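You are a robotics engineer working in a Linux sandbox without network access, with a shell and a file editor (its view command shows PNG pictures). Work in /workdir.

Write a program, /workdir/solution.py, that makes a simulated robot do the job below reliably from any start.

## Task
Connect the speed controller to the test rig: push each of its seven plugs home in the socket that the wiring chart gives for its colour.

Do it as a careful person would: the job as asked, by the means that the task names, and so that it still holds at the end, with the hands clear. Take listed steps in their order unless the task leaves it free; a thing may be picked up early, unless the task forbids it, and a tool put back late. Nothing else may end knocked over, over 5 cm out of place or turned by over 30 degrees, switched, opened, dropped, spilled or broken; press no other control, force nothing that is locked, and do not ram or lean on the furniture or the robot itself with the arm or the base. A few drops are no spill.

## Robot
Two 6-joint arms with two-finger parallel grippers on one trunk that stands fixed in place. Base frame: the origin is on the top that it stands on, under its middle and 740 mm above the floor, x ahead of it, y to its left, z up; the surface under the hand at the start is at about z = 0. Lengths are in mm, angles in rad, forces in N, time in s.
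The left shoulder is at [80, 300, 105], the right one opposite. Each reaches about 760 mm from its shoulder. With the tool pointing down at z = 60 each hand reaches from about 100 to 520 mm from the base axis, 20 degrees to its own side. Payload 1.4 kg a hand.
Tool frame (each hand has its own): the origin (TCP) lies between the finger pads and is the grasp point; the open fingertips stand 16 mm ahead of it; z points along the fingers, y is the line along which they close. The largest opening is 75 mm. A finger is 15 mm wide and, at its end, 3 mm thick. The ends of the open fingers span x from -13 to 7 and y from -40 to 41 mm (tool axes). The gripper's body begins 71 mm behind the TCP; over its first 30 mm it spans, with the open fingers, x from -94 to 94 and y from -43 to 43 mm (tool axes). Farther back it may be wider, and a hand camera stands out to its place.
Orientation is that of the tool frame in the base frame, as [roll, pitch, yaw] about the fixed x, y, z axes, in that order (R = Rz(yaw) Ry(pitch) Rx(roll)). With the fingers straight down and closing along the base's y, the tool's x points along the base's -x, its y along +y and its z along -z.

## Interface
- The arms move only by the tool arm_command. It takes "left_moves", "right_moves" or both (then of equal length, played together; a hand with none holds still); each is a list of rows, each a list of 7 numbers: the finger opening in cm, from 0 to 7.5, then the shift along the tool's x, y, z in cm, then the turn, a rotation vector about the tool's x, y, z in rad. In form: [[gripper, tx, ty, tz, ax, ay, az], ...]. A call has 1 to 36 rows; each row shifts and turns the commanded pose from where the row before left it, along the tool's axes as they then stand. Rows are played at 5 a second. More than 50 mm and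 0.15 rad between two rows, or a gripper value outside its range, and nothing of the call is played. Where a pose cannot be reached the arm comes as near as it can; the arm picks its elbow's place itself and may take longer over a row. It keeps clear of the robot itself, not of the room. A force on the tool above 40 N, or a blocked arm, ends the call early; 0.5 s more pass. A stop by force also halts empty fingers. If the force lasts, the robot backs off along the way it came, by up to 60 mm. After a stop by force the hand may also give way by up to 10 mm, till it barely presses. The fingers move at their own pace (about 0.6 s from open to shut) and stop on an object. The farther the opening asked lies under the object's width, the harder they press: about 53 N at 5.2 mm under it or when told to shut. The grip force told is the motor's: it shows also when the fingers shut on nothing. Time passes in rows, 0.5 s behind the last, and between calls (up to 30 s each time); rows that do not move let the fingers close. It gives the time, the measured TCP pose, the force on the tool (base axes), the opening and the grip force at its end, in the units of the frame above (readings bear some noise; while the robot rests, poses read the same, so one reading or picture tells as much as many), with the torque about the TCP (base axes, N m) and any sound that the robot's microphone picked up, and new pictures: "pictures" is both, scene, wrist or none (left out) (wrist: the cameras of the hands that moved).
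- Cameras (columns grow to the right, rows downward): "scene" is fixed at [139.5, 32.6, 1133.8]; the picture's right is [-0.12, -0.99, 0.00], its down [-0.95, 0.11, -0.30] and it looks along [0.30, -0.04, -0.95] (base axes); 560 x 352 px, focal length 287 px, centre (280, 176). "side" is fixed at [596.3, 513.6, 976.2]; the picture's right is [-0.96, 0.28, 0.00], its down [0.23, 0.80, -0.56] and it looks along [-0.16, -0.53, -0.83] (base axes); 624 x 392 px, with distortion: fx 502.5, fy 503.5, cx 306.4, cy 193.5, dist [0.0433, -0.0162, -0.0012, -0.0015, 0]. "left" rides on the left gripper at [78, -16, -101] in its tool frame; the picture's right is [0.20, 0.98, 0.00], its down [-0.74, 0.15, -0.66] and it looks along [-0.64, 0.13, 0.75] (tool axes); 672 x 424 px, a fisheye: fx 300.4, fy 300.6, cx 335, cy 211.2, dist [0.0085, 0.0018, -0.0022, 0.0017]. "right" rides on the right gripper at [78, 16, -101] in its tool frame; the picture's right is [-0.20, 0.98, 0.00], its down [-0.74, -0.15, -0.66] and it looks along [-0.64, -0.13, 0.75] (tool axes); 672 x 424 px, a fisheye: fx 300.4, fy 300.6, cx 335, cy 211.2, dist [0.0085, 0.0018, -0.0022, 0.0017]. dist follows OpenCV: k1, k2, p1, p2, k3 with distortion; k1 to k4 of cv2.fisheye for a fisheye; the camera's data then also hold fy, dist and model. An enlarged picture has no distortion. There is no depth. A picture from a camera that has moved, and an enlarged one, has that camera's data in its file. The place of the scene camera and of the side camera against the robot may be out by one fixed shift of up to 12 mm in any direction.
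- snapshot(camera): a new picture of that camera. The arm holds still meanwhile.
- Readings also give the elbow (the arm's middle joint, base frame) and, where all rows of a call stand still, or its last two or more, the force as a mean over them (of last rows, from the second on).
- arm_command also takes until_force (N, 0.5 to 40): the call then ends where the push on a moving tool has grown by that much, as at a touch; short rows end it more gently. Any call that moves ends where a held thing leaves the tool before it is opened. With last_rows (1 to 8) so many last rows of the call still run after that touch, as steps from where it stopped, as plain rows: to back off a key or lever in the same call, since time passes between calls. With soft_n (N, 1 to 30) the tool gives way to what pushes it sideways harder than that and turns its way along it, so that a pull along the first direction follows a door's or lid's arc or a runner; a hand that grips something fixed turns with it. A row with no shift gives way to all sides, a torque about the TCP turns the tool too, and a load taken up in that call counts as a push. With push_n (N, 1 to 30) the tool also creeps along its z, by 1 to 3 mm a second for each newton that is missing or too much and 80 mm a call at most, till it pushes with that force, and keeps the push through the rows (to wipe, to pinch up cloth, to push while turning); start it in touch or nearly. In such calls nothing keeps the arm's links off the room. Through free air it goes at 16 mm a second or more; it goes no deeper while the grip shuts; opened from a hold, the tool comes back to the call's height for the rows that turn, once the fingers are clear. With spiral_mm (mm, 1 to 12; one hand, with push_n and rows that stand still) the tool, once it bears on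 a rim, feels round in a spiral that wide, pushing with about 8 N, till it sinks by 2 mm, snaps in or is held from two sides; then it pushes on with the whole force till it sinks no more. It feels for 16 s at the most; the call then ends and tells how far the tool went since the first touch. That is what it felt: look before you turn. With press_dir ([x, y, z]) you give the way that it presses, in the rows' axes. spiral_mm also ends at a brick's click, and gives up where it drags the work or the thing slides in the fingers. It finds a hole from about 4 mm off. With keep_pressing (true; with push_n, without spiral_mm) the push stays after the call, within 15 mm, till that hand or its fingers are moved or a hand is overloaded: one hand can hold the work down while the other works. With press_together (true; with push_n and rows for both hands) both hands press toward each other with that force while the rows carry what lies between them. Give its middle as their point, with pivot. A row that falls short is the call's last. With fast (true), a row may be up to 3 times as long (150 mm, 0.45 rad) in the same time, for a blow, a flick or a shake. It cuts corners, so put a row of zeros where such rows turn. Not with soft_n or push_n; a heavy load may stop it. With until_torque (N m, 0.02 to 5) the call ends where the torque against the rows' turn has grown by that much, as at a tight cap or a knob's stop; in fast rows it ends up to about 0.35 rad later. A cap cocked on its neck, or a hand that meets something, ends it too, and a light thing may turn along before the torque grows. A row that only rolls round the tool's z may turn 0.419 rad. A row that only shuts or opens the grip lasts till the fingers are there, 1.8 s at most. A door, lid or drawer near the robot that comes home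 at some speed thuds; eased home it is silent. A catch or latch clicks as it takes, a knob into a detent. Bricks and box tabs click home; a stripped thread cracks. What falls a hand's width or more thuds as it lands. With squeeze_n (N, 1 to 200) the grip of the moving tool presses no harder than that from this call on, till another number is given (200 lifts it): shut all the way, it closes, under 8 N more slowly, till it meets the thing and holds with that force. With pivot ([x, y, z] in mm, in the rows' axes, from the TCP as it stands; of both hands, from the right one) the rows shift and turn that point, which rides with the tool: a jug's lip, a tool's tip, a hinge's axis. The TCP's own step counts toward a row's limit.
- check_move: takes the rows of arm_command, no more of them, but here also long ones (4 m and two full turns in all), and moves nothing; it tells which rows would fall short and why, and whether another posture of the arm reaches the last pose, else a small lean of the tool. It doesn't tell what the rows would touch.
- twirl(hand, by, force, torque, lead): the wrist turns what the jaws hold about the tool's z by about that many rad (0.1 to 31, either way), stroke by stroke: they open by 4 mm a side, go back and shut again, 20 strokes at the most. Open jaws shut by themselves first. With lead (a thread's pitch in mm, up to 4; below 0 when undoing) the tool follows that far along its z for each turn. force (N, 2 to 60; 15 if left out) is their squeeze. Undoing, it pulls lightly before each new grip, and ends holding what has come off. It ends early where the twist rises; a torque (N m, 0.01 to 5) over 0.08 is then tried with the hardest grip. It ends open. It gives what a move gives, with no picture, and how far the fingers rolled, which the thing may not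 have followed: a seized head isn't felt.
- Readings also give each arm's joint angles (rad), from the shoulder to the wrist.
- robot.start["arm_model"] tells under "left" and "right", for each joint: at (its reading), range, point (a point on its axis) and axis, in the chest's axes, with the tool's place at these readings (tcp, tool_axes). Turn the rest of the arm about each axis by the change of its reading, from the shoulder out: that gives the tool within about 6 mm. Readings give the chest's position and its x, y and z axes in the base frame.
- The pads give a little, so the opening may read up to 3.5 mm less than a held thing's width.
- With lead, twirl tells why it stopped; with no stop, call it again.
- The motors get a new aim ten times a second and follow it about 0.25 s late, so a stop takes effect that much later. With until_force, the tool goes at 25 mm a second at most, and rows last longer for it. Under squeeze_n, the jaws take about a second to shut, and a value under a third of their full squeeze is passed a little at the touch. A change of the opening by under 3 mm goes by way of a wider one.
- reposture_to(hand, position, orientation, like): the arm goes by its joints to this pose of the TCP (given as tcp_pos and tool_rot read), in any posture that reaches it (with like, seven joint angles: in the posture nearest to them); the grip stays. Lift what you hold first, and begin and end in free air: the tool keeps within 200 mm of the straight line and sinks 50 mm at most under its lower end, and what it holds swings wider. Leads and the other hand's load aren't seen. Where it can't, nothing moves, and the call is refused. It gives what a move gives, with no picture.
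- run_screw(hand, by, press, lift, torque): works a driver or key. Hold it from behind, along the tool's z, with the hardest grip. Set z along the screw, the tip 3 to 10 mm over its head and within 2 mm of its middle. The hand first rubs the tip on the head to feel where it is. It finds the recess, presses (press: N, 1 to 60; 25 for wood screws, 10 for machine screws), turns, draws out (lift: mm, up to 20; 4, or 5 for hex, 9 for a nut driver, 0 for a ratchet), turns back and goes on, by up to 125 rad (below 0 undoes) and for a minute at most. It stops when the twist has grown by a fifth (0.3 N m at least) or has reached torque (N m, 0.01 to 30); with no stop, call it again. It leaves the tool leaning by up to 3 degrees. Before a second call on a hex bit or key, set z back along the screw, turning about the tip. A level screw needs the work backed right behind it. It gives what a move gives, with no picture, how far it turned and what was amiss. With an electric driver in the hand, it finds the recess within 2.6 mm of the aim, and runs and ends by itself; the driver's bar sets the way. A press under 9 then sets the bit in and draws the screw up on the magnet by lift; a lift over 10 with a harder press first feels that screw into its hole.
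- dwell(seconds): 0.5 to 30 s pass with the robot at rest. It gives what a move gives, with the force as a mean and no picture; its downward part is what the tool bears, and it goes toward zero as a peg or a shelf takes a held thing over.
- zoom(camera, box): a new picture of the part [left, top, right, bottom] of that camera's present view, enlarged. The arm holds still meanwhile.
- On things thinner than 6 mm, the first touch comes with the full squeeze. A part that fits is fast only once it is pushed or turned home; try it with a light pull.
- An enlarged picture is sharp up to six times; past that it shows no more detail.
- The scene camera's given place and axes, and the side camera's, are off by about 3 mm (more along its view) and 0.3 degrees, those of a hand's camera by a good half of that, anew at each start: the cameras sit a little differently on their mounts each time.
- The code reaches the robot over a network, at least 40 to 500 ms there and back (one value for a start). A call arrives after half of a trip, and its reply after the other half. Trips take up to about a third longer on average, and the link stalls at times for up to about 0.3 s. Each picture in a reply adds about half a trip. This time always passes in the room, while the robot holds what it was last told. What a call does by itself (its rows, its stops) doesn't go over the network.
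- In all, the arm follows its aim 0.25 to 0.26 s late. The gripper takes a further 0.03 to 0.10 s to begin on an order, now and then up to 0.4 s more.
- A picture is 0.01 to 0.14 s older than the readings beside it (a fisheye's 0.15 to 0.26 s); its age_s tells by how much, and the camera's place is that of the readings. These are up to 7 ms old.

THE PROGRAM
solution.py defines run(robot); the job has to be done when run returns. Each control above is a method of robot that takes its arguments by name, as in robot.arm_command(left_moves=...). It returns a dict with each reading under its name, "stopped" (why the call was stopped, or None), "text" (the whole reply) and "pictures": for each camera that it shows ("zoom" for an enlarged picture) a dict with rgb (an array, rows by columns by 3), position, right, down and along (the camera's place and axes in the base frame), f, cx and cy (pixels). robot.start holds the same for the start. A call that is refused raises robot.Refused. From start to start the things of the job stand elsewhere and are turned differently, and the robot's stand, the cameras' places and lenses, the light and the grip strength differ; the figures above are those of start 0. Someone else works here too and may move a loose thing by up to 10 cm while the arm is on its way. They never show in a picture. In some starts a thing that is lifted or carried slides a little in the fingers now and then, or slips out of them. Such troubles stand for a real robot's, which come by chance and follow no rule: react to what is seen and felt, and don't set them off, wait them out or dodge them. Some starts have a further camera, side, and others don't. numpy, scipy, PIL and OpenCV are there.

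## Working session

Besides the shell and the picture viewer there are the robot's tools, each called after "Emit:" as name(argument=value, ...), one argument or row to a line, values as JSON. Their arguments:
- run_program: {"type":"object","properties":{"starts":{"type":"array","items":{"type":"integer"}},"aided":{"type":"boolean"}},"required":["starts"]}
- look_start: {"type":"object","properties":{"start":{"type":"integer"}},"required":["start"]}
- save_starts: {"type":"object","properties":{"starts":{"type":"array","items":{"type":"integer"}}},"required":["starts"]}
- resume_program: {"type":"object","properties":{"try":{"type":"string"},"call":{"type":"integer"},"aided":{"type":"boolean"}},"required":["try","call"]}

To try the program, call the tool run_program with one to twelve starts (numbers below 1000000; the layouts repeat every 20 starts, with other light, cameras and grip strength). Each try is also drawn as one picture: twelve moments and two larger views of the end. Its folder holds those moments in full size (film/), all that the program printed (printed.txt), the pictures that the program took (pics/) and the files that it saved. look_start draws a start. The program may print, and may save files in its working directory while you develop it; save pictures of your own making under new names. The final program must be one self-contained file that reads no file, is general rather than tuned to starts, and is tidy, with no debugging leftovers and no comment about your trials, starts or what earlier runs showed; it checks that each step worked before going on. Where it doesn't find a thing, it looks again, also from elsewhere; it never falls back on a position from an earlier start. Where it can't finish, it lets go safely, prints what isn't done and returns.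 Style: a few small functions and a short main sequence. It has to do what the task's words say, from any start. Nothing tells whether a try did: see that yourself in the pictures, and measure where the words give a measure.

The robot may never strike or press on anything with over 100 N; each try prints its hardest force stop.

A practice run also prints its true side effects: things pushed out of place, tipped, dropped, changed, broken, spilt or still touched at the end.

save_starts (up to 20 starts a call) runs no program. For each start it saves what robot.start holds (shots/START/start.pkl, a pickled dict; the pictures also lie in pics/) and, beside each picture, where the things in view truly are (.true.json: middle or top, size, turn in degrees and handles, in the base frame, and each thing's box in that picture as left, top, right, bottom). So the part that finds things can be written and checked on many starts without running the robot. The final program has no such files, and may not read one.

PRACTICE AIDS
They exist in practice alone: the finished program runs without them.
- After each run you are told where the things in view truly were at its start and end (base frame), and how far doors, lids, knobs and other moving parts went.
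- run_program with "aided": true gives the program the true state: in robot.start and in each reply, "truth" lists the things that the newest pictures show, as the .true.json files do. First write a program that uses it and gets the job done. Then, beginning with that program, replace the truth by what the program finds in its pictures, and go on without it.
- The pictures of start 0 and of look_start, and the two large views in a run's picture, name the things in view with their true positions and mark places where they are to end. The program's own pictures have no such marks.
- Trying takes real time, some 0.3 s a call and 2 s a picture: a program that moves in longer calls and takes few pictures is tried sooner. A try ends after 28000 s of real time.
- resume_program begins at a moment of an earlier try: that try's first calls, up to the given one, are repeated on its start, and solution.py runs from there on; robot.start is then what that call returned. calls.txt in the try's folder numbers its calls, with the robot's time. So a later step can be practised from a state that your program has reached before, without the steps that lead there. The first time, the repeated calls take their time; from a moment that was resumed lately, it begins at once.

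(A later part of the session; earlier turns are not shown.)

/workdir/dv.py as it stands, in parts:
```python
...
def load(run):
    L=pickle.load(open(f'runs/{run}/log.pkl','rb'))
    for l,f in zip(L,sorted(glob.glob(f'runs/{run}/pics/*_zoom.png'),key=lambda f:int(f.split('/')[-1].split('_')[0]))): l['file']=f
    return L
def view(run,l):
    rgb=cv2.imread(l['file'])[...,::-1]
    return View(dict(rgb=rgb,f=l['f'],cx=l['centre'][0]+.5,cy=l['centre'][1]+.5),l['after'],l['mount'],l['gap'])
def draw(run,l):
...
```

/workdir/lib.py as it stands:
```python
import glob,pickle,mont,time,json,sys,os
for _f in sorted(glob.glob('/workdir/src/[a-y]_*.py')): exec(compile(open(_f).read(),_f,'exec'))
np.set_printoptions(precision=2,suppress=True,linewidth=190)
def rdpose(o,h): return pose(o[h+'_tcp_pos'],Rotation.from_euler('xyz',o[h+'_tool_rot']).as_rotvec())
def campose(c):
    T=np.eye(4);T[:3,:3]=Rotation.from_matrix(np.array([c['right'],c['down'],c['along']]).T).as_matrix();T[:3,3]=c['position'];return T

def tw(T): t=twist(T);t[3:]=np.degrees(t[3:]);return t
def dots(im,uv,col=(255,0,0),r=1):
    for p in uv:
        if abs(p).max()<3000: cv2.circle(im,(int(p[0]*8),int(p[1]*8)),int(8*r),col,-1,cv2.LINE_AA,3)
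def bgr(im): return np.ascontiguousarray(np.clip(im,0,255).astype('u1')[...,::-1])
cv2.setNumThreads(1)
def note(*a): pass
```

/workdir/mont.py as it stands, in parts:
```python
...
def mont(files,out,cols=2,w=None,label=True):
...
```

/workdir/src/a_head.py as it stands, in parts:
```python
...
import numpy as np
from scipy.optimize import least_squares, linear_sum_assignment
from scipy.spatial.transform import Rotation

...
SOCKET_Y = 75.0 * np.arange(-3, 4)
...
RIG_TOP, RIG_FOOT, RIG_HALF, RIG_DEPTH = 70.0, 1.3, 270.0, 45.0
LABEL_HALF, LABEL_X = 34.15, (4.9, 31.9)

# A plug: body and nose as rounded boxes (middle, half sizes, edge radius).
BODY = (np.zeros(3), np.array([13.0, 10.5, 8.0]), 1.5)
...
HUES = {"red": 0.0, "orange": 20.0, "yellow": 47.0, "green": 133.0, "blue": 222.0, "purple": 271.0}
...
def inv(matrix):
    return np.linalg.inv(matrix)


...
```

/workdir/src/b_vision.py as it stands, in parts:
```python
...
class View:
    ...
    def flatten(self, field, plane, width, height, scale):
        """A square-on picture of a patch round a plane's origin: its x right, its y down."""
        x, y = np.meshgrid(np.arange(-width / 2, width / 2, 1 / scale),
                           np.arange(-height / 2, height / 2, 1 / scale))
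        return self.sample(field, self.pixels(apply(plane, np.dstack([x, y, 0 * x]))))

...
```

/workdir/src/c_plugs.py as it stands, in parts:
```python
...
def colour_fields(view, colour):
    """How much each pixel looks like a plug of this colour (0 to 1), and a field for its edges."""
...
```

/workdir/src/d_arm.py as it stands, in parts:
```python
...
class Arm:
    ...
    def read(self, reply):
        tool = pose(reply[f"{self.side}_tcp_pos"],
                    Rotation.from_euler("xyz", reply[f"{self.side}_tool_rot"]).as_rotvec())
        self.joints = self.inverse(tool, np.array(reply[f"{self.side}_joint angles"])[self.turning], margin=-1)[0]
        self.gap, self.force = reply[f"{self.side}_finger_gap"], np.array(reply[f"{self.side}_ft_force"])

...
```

```bash
cd /workdir; cat runs/011_start5/notes.txt | cut -c1-150 | sed 's/  */ /g' | awk 'NR<=95'
```

```text
 mount shift [-1.2 0.6 3.8] [0.56, 0.28]
left rig share 1.00
 rig [8] 0.99 [-0.8 -0.9 -0.4 0.2 0.1 0.1]
 rig [9] 0.99 [-0.7 -0.5 -0.2 -0. 0. -0. ]
 rig [15] 1.00 [ 0.5 0.1 -0.1 0.2 -0.4 -0.1]
 see red 0.85 [-95.3 136.9 8.1 -0. -95.4]
 see blue 0.91 [-141.4 70.3 8.1 -0.1 -94.4]
 see white 0.83 [-63.7 306.9 7.9 -0.1 -0.8]
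 mount shift [-5.8 -4.3 9.1] [0.33, 0.41]
right rig share 1.00
 rig [22] 1.00 [ 2.9 5.5 -3.4 0.9 0.4 -0.3]
 rig [23] 0.96 [-0.1 0.3 0. 0.1 0. 0. ]
 rig [29] 1.00 [-0.5 0. -1.3 -0.2 -0.3 -0. ]
 see orange 0.75 [ -99.4 -285.8 8.1 0.1 2. ]
 see yellow 0.59 [ -70.4 -247.4 8.1 0.1 -0.2]
 see purple 0.81 [ -91.4 -148.9 7.9 0. 94.7]
 see green 0.58 [-133. -14.5 7.8 -0.2 85.3]
== white subject white left blockers []
 rig [32] 1.00 [-0.6 1.5 0.6 0.3 -0.7 -0.4]
 see red 0.91 [-95. 136.3 8. 0.1 -95.5]
 see white 0.98 [-63.2 306.4 8. 0.1 -0.8]
 rig [34] 1.00 [ 0.7 0.4 -0.5 -0.2 -0.4 0.4]
 plug [34] 0.9 [ 1. 0.5 -0.1 -0.2 -0.5 -0.2] opening 36 lean -0.0
 closed 20.1 [-1.1 1.3 0.7 -0.2 -0.1 0. ]
 carried [0.2 1. 0.7] gap 20.1
 in hand [39] 1.11/0.85 [-0.8 0.2 0.6 1.1] gap 20.1
 rig [40] 0.97 [ 0.4 0.4 0.6 0.2 -0.3 -0.1]
 in hand [42] 1.10/0.91 [-2.5 -0. 1.2 1.5] gap 20.1
 rig [43] 1.00 [ 0.5 -0.9 -0.1 0.1 -0.2 0.2]
 tip [-13.2 0. 0.1]
 press -10 (1, 2, 2) tip [-8.1 -0.2 0. ] [-2.6 0.2 0.4] 
 press -6 (3, 4, 5, 6, 6) tip [-3.5 0.5 0.5] [-7.9 -0.4 1.4] 
 *[46] 74s heard: snap
 press 0 (15.0, 15.0, 0) tip [ 0.6 0.3 -0.1] [ 2.2 -0.9 -1.4] heard: snap
 press 0.5798617412967211 (-4.0, -4.0) tip [-0.9 -1.2 -0.6] [ 3.6 0.2 -0.8] heard: snap
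 press 0.5798617412967211 (0, 0) tip [ 0.2 -0.9 -0.1] [-0.5 1.2 1.5] heard: snap
== green subject green right blockers []
 rig [55] 1.00 [-0.2 -0.5 0.4 0.2 -0.3 0.3]
 see orange 0.83 [ -99.5 -286.1 8.2 -0.1 2.4]
 see blue 0.87 [-141.5 71.6 7.9 -0.1 -94.3]
 see green 0.75 [-132.7 -14.6 7.8 -0.1 86.5]
 see red 0.82 [ -94.6 137.4 8.1 0.1 -102.1]
 see yellow 0.76 [ -70.5 -247.4 8.1 -0. -0.6]
 see purple 0.85 [ -91.2 -149.6 7.9 0.1 94.8]
 rig [57] 0.95 [ 4.9 -3.3 -1.4 0.1 0.3 -0.1]
 plug [57] 0.5 [ 2.4 1.2 -0.1 0.1 0. -0.2] opening 36 lean 0.0
 closed 20.3 [-0.8 0.3 -0.2 0.1 -0.2 0.2]
 carried [0. 0.2 0.2] gap 20.0
 in hand [62] 0.71/0.89 [-0.8 -0.7 0.8 1.2] gap 20.0
 rig [63] 0.94 [ 0.9 2.9 0.2 -0.1 -0.2 -0.1]
 in hand [65] 0.74/0.89 [-2. -0.6 1.4 1.2] gap 20.0
 rig [66] 0.95 [ 0.5 0.4 0.1 -0. -0.1 0.1]
 tip [-13.6 0.7 0.1]
 tip [-13.6 0.3 -0.1]
 press -10 (1, 2, 2) tip [-9.4 -0.5 0.1] [-2.5 0.8 -1. ] 
 press -6 (3, 4, 5, 6, 6) tip [-4.1 -0.7 0.4] [-6.7 0.1 0.1] 
 *[70] 113s heard: snap
 press 0 (15.0, 15.0, 0) tip [-0.2 0.1 -0. ] [-0.6 0.4 0. ] heard: snap
 press -0.23407919530260912 (-4.0, -4.0) tip [-3.1 2.7 -0.5] [ 3.9 1.6 -0.2] heard: snap
 press -0.23407919530260912 (0, 0) tip [-0.2 0. 0.2] [-0.2 -0.4 -0.9] heard: snap
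== yellow subject purple right blockers ['purple']
 rig [78] 1.00 [ 0.4 0.4 -0.9 -0.1 -0.3 0.2]
 see orange 0.75 [ -99.2 -286.1 8.1 0. 2.4]
 see yellow 0.59 [ -70.3 -247. 8.1 0. -1.2]
 see purple 0.81 [ -91.4 -149.1 8. 0.1 95. ]
 spot [-130 -80 8] wish [ -91.2 -149.6] room [[27.7 38.5 45.3 41.3]]
 rig [80] 0.89 [ 2.9 -2.8 -1.7 0.1 -0. -0.1]
 plug [80] 0.59 [ 1.5 1. 0.1 0.4 0.4 -0.5] opening 36 lean -0.0
 closed 20.1 [-0.5 -0.1 0.1 0.1 -0.1 0.1]
 carried [ 0. -0.2 0.2] gap 19.7
 rig [89] 1.00 [ 0.4 1.1 -0.5 0.1 -0.2 0.1]
 see orange 0.82 [ -99. -285.9 8.1 -0.1 2. ]
 see blue 0.85 [-141.5 71.4 7.9 -0.1 -94.5]
 see yellow 0.75 [ -70.2 -247.3 8.1 0. -0.7]
 see purple 0.84 [-126.8 -83.9 7.9 -0. 107.4]
== yellow subject yellow right blockers []
 rig [91] 0.99 [ 1.9 1.7 0.3 -0.4 -0.1 -0. ]
 see orange 0.55 [ -98.6 -285.6 8. 0.1 2.3]
 see purple 0.62 [-126.5 -82.7 7.8 -0. 107.8]
 rig [93] 1.00 [ 2.8 1.6 0.5 -0.5 -0.4 -0.2]
 plug [93] 0.6 [ 0.5 -0.1 -0. 0.3 0.6 0.7] opening 29 lean -0.0
 closed 19.9 [ 0.6 -1. 0.4 0.2 -0.1 -0.1]
 carried [ 0.4 -0.9 0.4] gap 19.8
 in hand [97] 1.11/0.76 [ 0. -0.5 1.4 1. ] gap 19.8
 rig [98] 0.98 [ 1.2 1.1 -0.3 0. -0.1 0.1]
 in hand [101] 1.11/0.93 [-0.9 -0.4 1.7 1.7] gap 19.8
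 rig [102] 0.98 [ 0.5 0.7 -0.3 -0. -0. 0. ]
 tip [-13.3 1.3 0.3]
 tip [-13.3 0.3 0.1]
 press -10 (1, 2, 2) tip [-9.2 -0.2 0.1] [-3.8 -1.9 -0.5] 
 press -6 (3, 4, 5, 6, 6) tip [-4.4 -0.8 0.9] [-7.1 0.6 0.3] 
 *[106] 184s heard: snap
 press 0 (15.0, 15.0, 0) tip [-0.7 0.3 0.1] [-0.2 0.3 -0.5] heard: snap
 press -0.6661948163969846 (-4.0, -4.0) tip [-2.8 2.7 -0.6] [ 3.8 0.6 -0.3] heard: snap
 press -0.6661948163969846 (0, 0) tip [-0.5 0.3 0.4] [-0.7 0.4 -1.3] heard: snap
```

```bash
cd /workdir && grep -E '^==|^!!|\*\[|spot|press 0' runs/011_start5/notes.txt | cut -c1-170 | sed 's/  */ /g'; python dv.py 011_start5 4 400 collect look_over; 
```

```text
== white subject white left blockers []
 *[46] 74s heard: snap
 press 0 (15.0, 15.0, 0) tip [ 0.6 0.3 -0.1] [ 2.2 -0.9 -1.4] heard: snap
 press 0.5798617412967211 (-4.0, -4.0) tip [-0.9 -1.2 -0.6] [ 3.6 0.2 -0.8] heard: snap
 press 0.5798617412967211 (0, 0) tip [ 0.2 -0.9 -0.1] [-0.5 1.2 1.5] heard: snap
== green subject green right blockers []
 *[70] 113s heard: snap
 press 0 (15.0, 15.0, 0) tip [-0.2 0.1 -0. ] [-0.6 0.4 0. ] heard: snap
== yellow subject purple right blockers ['purple']
 spot [-130 -80 8] wish [ -91.2 -149.6] room [[27.7 38.5 45.3 41.3]]
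== yellow subject yellow right blockers []
 *[106] 184s heard: snap
 press 0 (15.0, 15.0, 0) tip [-0.7 0.3 0.1] [-0.2 0.3 -0.5] heard: snap
== purple subject purple right blockers []
 *[132] 227s heard: snap
 press 0 (15.0, 15.0, 0) tip [ 0.6 -0.1 0.1] [1.6 0.9 0.9] heard: snap
 press 0.618546636825835 (-4.0, -4.0) tip [-0.5 1.6 -0.6] [3.4 0.3 0.8] heard: snap
 press 0.618546636825835 (0, 0) tip [ 0.8 -0.6 -0. ] [ 0.2 0.3 -0.3] heard: snap
== red subject blue left blockers ['blue']
 spot [-125 0 8] wish [-141.5 71.5] room [[26.8 36.4 42.7 40. ]]
== red subject red left blockers []
 *[167] 296s heard: snap
 press 0 (15.0, 15.0, 0) tip [ 0.2 0.7 -0.1] [-1.2 1.6 -1.7] heard: snap
 press 0.19101526013160353 (-4.0, -4.0) tip [-2.8 -2.1 -0.5] [ 3. -0.4 -1. ] heard: snap
 press 0.19101526013160353 (0, 0) tip [-0.5 -0.1 0.2] [ 0.2 -1. -0.9] heard: snap
== blue subject blue left blockers []
 *[193] 337s heard: snap
 press 0 (15.0, 15.0, 0) tip [ 0.9 0.4 -0.3] [-0.9 0. -1.2] heard: snap
 press 0.9220487745491361 (-4.0, -4.0) tip [-0.7 -1.3 -0.9] [ 3.2 -0.9 -1. ] heard: snap
 press 0.9220487745491361 (0, 0) tip [ 0.5 -0.6 -0.4] [-1.8 0.4 1.1] heard: snap
== orange subject orange right blockers []
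 *[233] 398s heard: snap
 press 0 (15.0, 15.0, 0) tip [-0.7 -0.1 0.7] [ 1.4 2.5 -0.2] heard: snap
```

View /workdir/v/a.png

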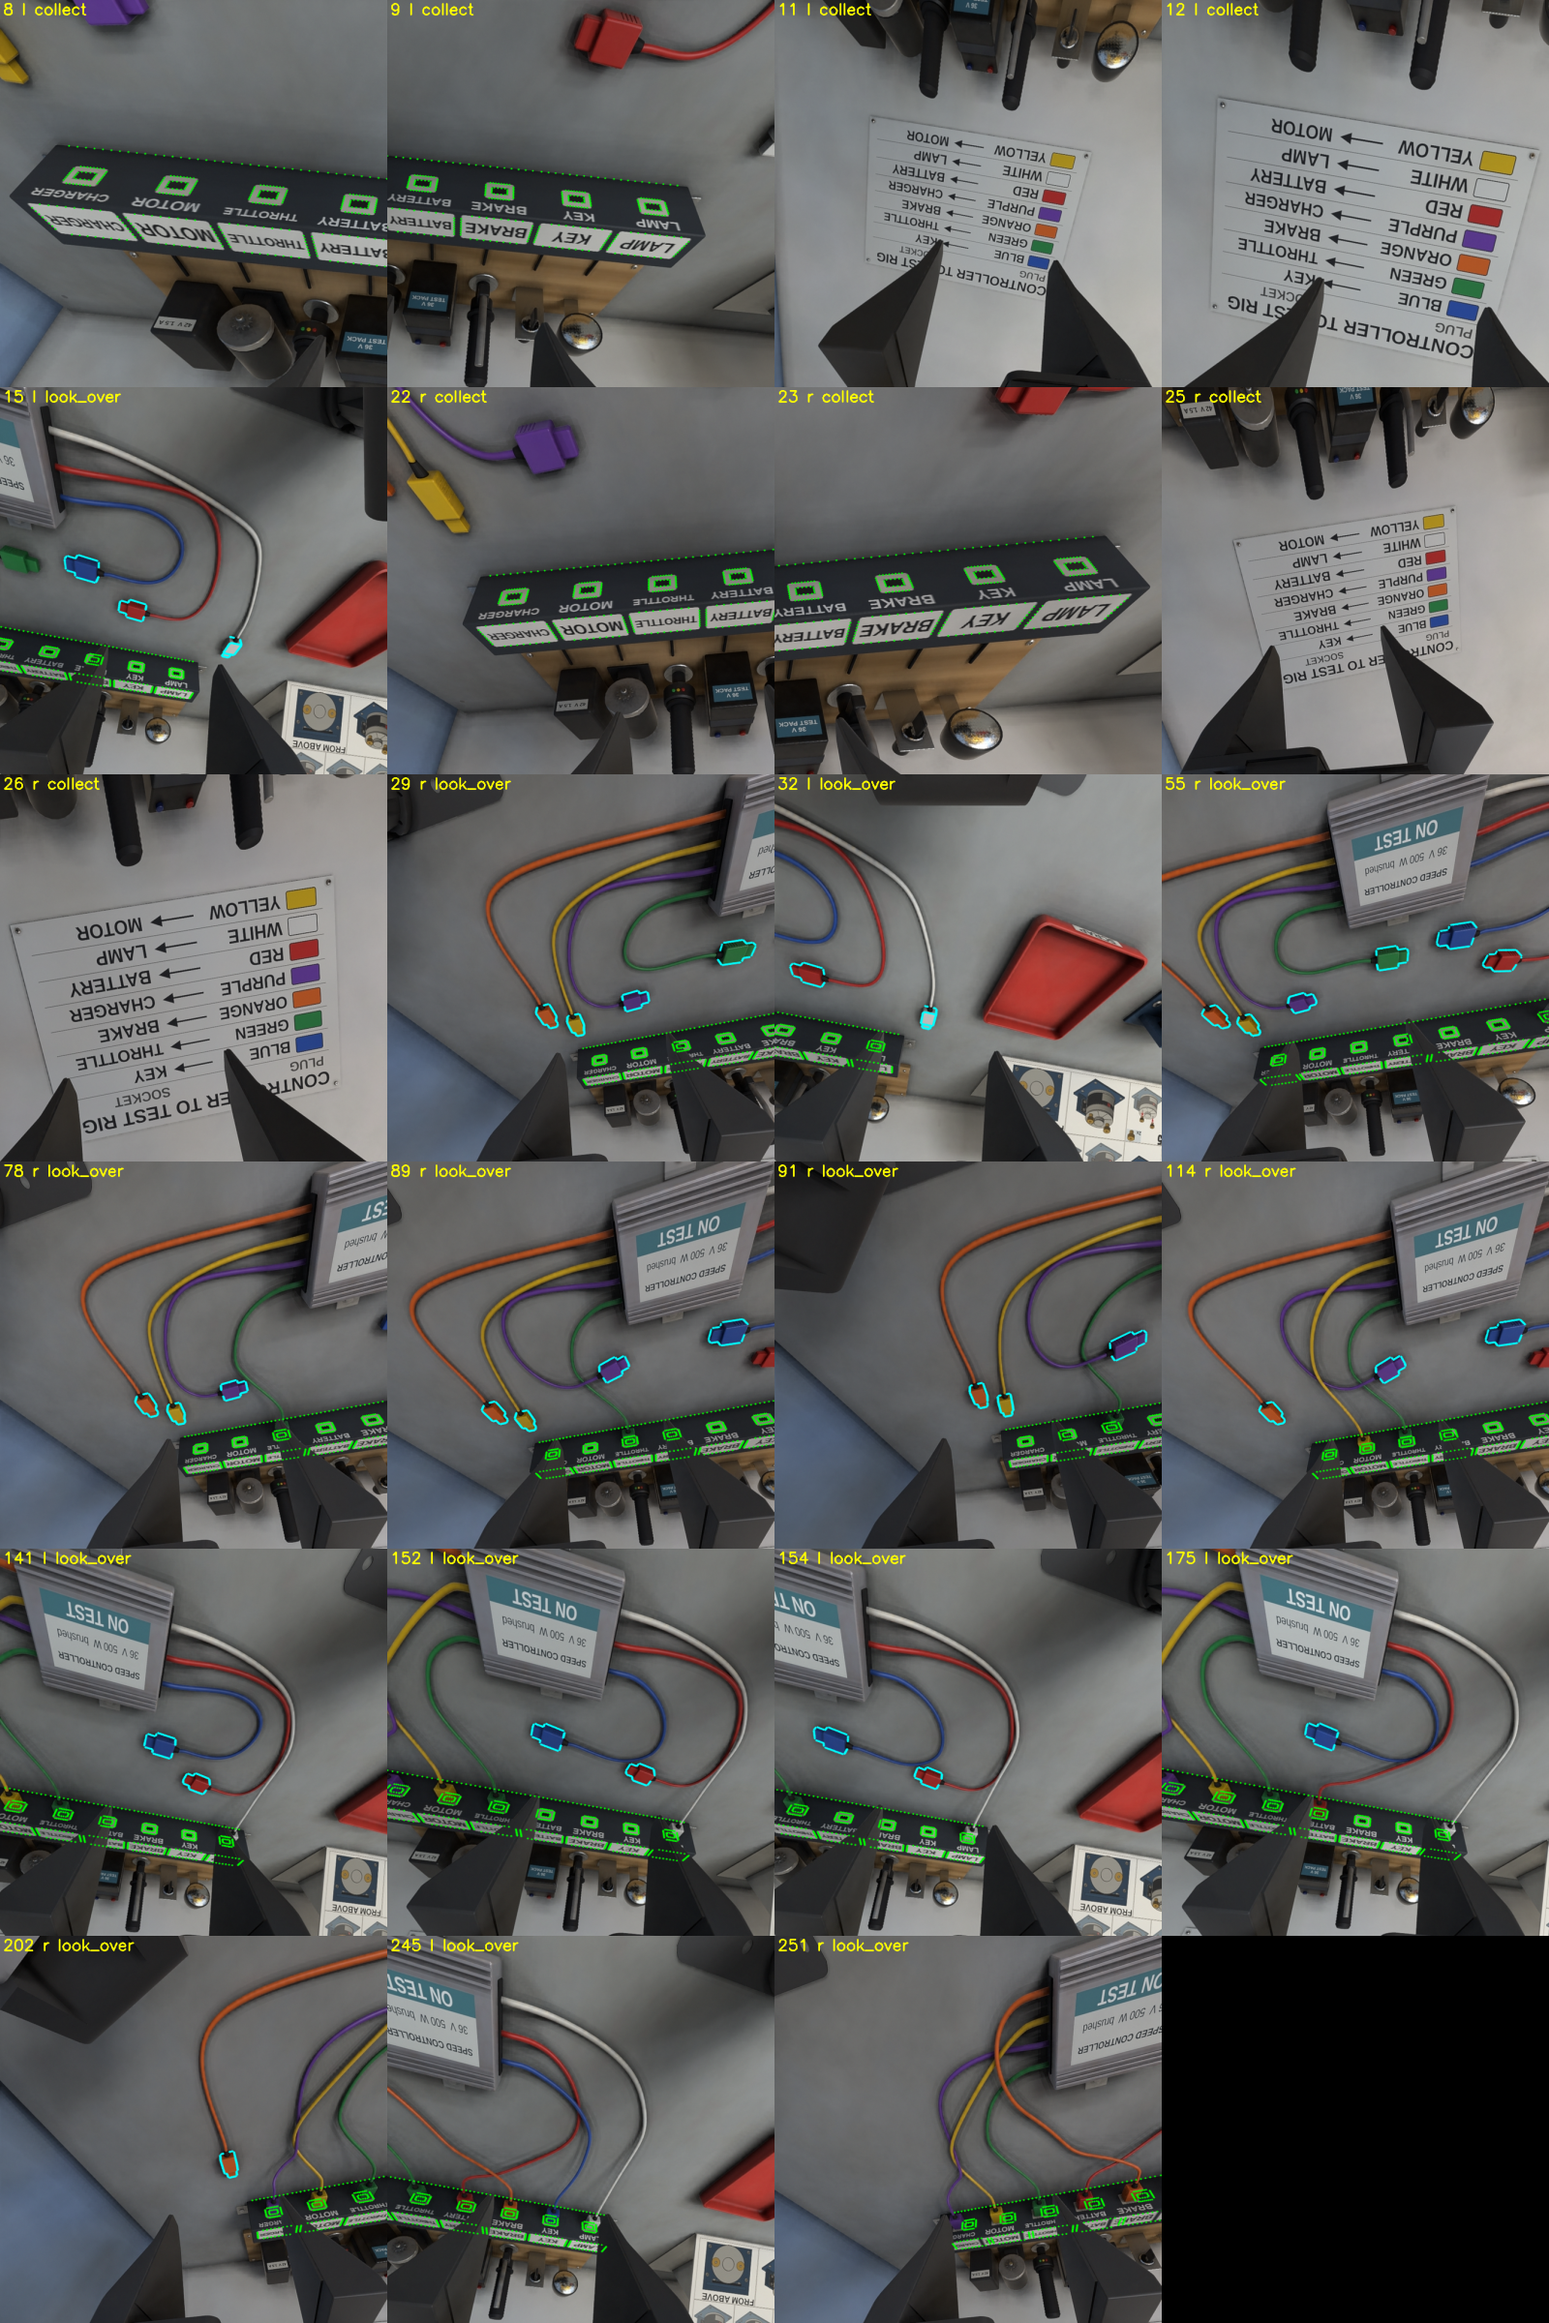

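```bash
cd /workdir && grep mount runs/011*/notes.txt; python -c "
from dv import *
ims=[draw(r,l) for r in ('011_start0','011_start2','011_start5','011_start7') for l in load(r) if l['fn'][-1]=='find_fingertips']
mont.mont(ims,'v/a.png',4,350)"
```

```text
runs/011_start0/notes.txt:    mount shift [0.3 0.9 0.7] [0.25, 0.24]
runs/011_start2/notes.txt:    mount shift [-1.1  0.9  1.6] [0.72, 0.27]
runs/011_start2/notes.txt:    mount shift [1.8 0.4 0.8] [0.4, 0.36]
runs/011_start5/notes.txt:    mount shift [-1.2  0.6  3.8] [0.56, 0.28]
runs/011_start5/notes.txt:    mount shift [-5.8 -4.3  9.1] [0.33, 0.41]
runs/011_start7/notes.txt:    mount shift [0.2 0.6 1.8] [0.74, 0.27]
runs/011_start7/notes.txt:    mount shift [-0.1 -2.2  1.6] [0.39, 0.36]
```

View /workdir/v/a.png

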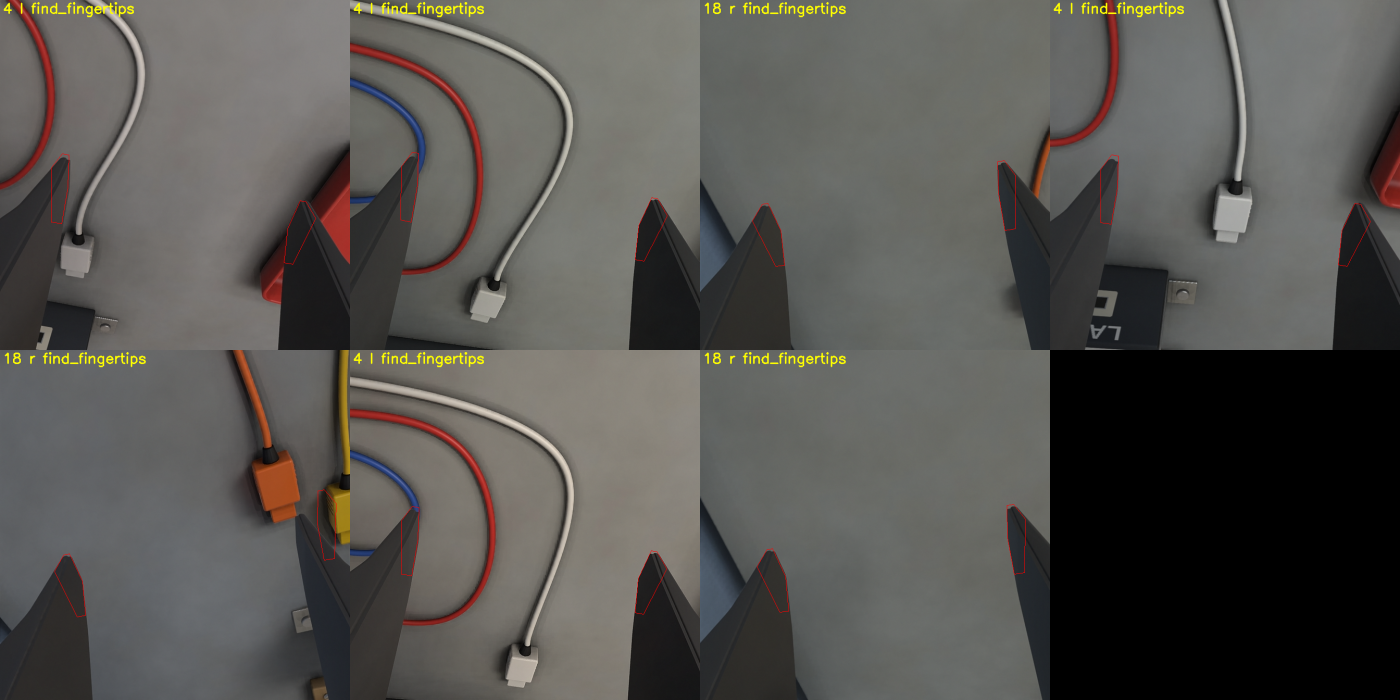

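```bash
cd /workdir && cat > src/c_read.py <<'E'


# ---------------------------------------------------------------- the wiring chart

def reading_plane(middle, down):
    """A frame on a surface that is read from the robot's side: x to the right, y down the page."""
    return np.vstack([np.c_[(0, -1, 0), down, np.cross((0, -1, 0), down), middle], (0, 0, 0, 1)])


def label_word(view, y):
    """The word on the label over a socket, cut out as a picture of its ink, or None."""
    plane = inv(view.camera) @ reading_plane((np.mean(LABEL_X), y, RIG_TOP), (-1, 0, 0))
    flat = view.flatten(view.grey, plane, 2 * LABEL_HALF - 3, np.ptp(LABEL_X) - 6, 4)
    ink = np.clip(1 - flat / (np.percentile(flat, 90) + 1), 0, 1)
    marks = ink > 0.6 * ink.max()
    rows, columns = np.flatnonzero(marks.sum(1) > 8), np.flatnonzero(marks.sum(0) > 3)
    if not (len(rows) and len(columns)):
        return None
    return ink[rows[0]:rows[-1] + 1, columns[0]:columns[-1] + 1]


def chart_rows(view):
    """For each coloured swatch on the wall behind the rig, the line of ink to its right."""
    above = functools.partial(view.flatten, plane=inv(view.camera) @ reading_plane(CHART_GUESS, (0, 0, -1)),
                              width=900, height=640, scale=1.2)
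    patches = []
    for colour in HUES:
        solid = cv2.erode((above(colour_fields(view, colour)[0]) > 0.6).astype(np.uint8), np.ones((11, 11)))
        _, _, stats, middles = cv2.connectedComponentsWithStats(solid)
        patches += [(colour, *middle) for stat, middle in zip(stats[1:], middles[1:]) if 150 < stat[4] < 3000]
    columns = [{colour: (x, y) for colour, x, y in patches if abs(x - edge) < 15} for _, edge, _ in patches]
    swatches = max(columns, key=len, default={})
    if len(swatches) < len(HUES):
        return {}
    pitch = np.median(np.diff(sorted(y for _, y in swatches.values())))
    grey = above(view.grey)
    ink = 1 - grey / (cv2.morphologyEx(grey, cv2.MORPH_CLOSE, np.ones((15, 15))) + 1)
    return {colour: cv2.getRectSubPix(ink, (int(12 * pitch), int(1.2 * pitch)), (x + 7 * pitch, y))
            for colour, (x, y) in swatches.items()}


def word_score(line, word):
    """How well the word, at any likely size, matches somewhere along the line."""
    scores = []
    for height in np.geomspace(0.3, 0.62, 25) * len(line):
        small = cv2.resize(word, None, fx=height / len(word), fy=height / len(word), interpolation=cv2.INTER_AREA)
        small = cv2.GaussianBlur(np.pad(small, ((2, 2), (6, 6))), (0, 0), 1.2)
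        scores.append(cv2.matchTemplate(cv2.GaussianBlur(line, (0, 0), 1), small, cv2.TM_CCOEFF_NORMED).max())
    return max(scores)


def match_words(lines, words):
    """Each colour's socket number, or None unless every line clearly names its own label.

    White has no swatch that stands out from the paper; it gets the label that is left.
    """
    if not lines or any(word is None for word in words):
        return None
    scores = np.array([[word_score(line, word) for word in words] for line in lines.values()])
    best, ranked = scores.argmax(1), np.sort(scores)
    note('chart', list(lines), best, (100 * ranked[:, -2:].T).round().tolist())  # dev
    left = set(range(len(words))) - set(best)
    if len(left) > 1 or ranked[:, -1].min() < 0.7 or (ranked[:, -1] - ranked[:, -2]).min() < 0.05:
        return None
    return {**dict(zip(lines, map(int, best))), "white": left.pop()}
E
python - <<'E'
s=open('/workdir/src/a_head.py').read()
s=s.replace("LABEL_HALF, LABEL_X = 34.15, (4.9, 31.9)\n","LABEL_HALF, LABEL_X = 34.15, (4.9, 31.9)\nCHART_GUESS = (250, 0, 330)  # on the wall behind the rig\n")
s=s.replace("from scipy.optimize import least_squares, linear_sum_assignment\n","")
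open('/workdir/src/a_head.py','w').write(s)
E
cat > t_chart.py <<'E'
from dv import *
def note(*a): print(*a)
import lib;lib.note=note
ims=[]
for run in ('011_start2','011_start5','011_start7'):
    L=[l for l in load(run) if l['fn'][-1]=='collect']
    for i in range(0,len(L),4):
        V=[view(run,l) for l in L[i:i+4]]
        words=[label_word(V[int(y>0)],y) for y in SOCKET_Y]
        for v in V[2:]:
            t=time.time();lines=chart_rows(v);print(match_words(lines,words),'%.1fs'%(time.time()-t))
        im=np.zeros((420,900),'f');
        for k,l in enumerate(lines.values()): im[60*k:60*k+len(l),:l.shape[1]]=l[:,:900]
        for k,w in enumerate(words): im[60*k:60*k+len(w),620:620+w.shape[1]]=w[:420-60*k]
        ims.append(cv2.cvtColor((255*im.clip(0,1)).astype('u1'),cv2.COLOR_GRAY2BGR))
mont.mont(ims,'v/a.png',2,700)
E
python t_chart.py
```

```text
chart ['red', 'orange', 'yellow', 'green', 'blue', 'purple'] [3 4 1 2 5 0] [[71.0, 79.0, 77.0, 78.0, 78.0, 77.0], [77.0, 97.0, 97.0, 97.0, 80.0, 95.0]]
None 2.8s
chart ['red', 'orange', 'yellow', 'green', 'blue', 'purple'] [3 4 1 2 5 0] [[69.0, 75.0, 70.0, 77.0, 77.0, 75.0], [71.0, 96.0, 96.0, 95.0, 82.0, 93.0]]
None 2.7s
chart ['red', 'orange', 'yellow', 'green', 'blue', 'purple'] [5 4 1 2 5 0] [[64.0, 70.0, 58.0, 75.0, 75.0, 71.0], [70.0, 98.0, 97.0, 95.0, 84.0, 92.0]]
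None 2.5s
chart ['red', 'orange', 'yellow', 'green', 'blue', 'purple'] [5 4 1 2 5 0] [[64.0, 75.0, 60.0, 75.0, 75.0, 72.0], [68.0, 96.0, 97.0, 93.0, 87.0, 90.0]]
None 2.7s
chart ['red', 'orange', 'yellow', 'green', 'blue', 'purple'] [3 4 1 2 5 0] [[71.0, 72.0, 58.0, 62.0, 56.0, 69.0], [88.0, 96.0, 98.0, 94.0, 98.0, 91.0]]
{'red': 3, 'orange': 4, 'yellow': 1, 'green': 2, 'blue': 5, 'purple': 0, 'white': 6} 2.7s
chart ['red', 'orange', 'yellow', 'green', 'blue', 'purple'] [3 4 1 2 5 0] [[69.0, 72.0, 57.0, 59.0, 55.0, 69.0], [86.0, 97.0, 97.0, 92.0, 96.0, 90.0]]
{'red': 3, 'orange': 4, 'yellow': 1, 'green': 2, 'blue': 5, 'purple': 0, 'white': 6} 2.7s
chart ['red', 'orange', 'yellow', 'green', 'blue', 'purple'] [5 4 1 2 5 0] [[66.0, 71.0, 57.0, 60.0, 65.0, 70.0], [69.0, 97.0, 98.0, 97.0, 74.0, 97.0]]
None 2.7s
chart ['red', 'orange', 'yellow', 'green', 'blue', 'purple'] [5 4 1 2 5 0] [[66.0, 72.0, 57.0, 65.0, 73.0, 71.0], [67.0, 97.0, 97.0, 95.0, 77.0, 94.0]]
None 2.9s
```

View /workdir/v/a.png

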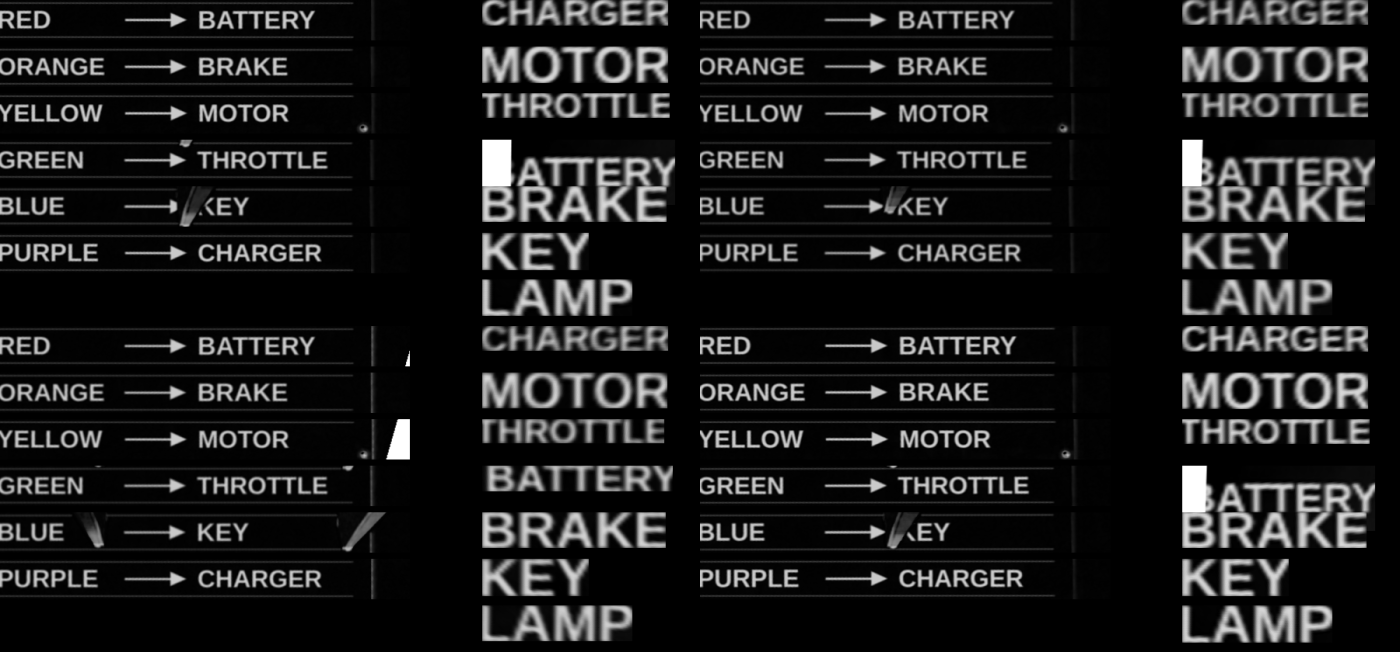

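```bash
cd /workdir && python dv.py 011_start5 4 400 insert run
```

```text
(no output)
```

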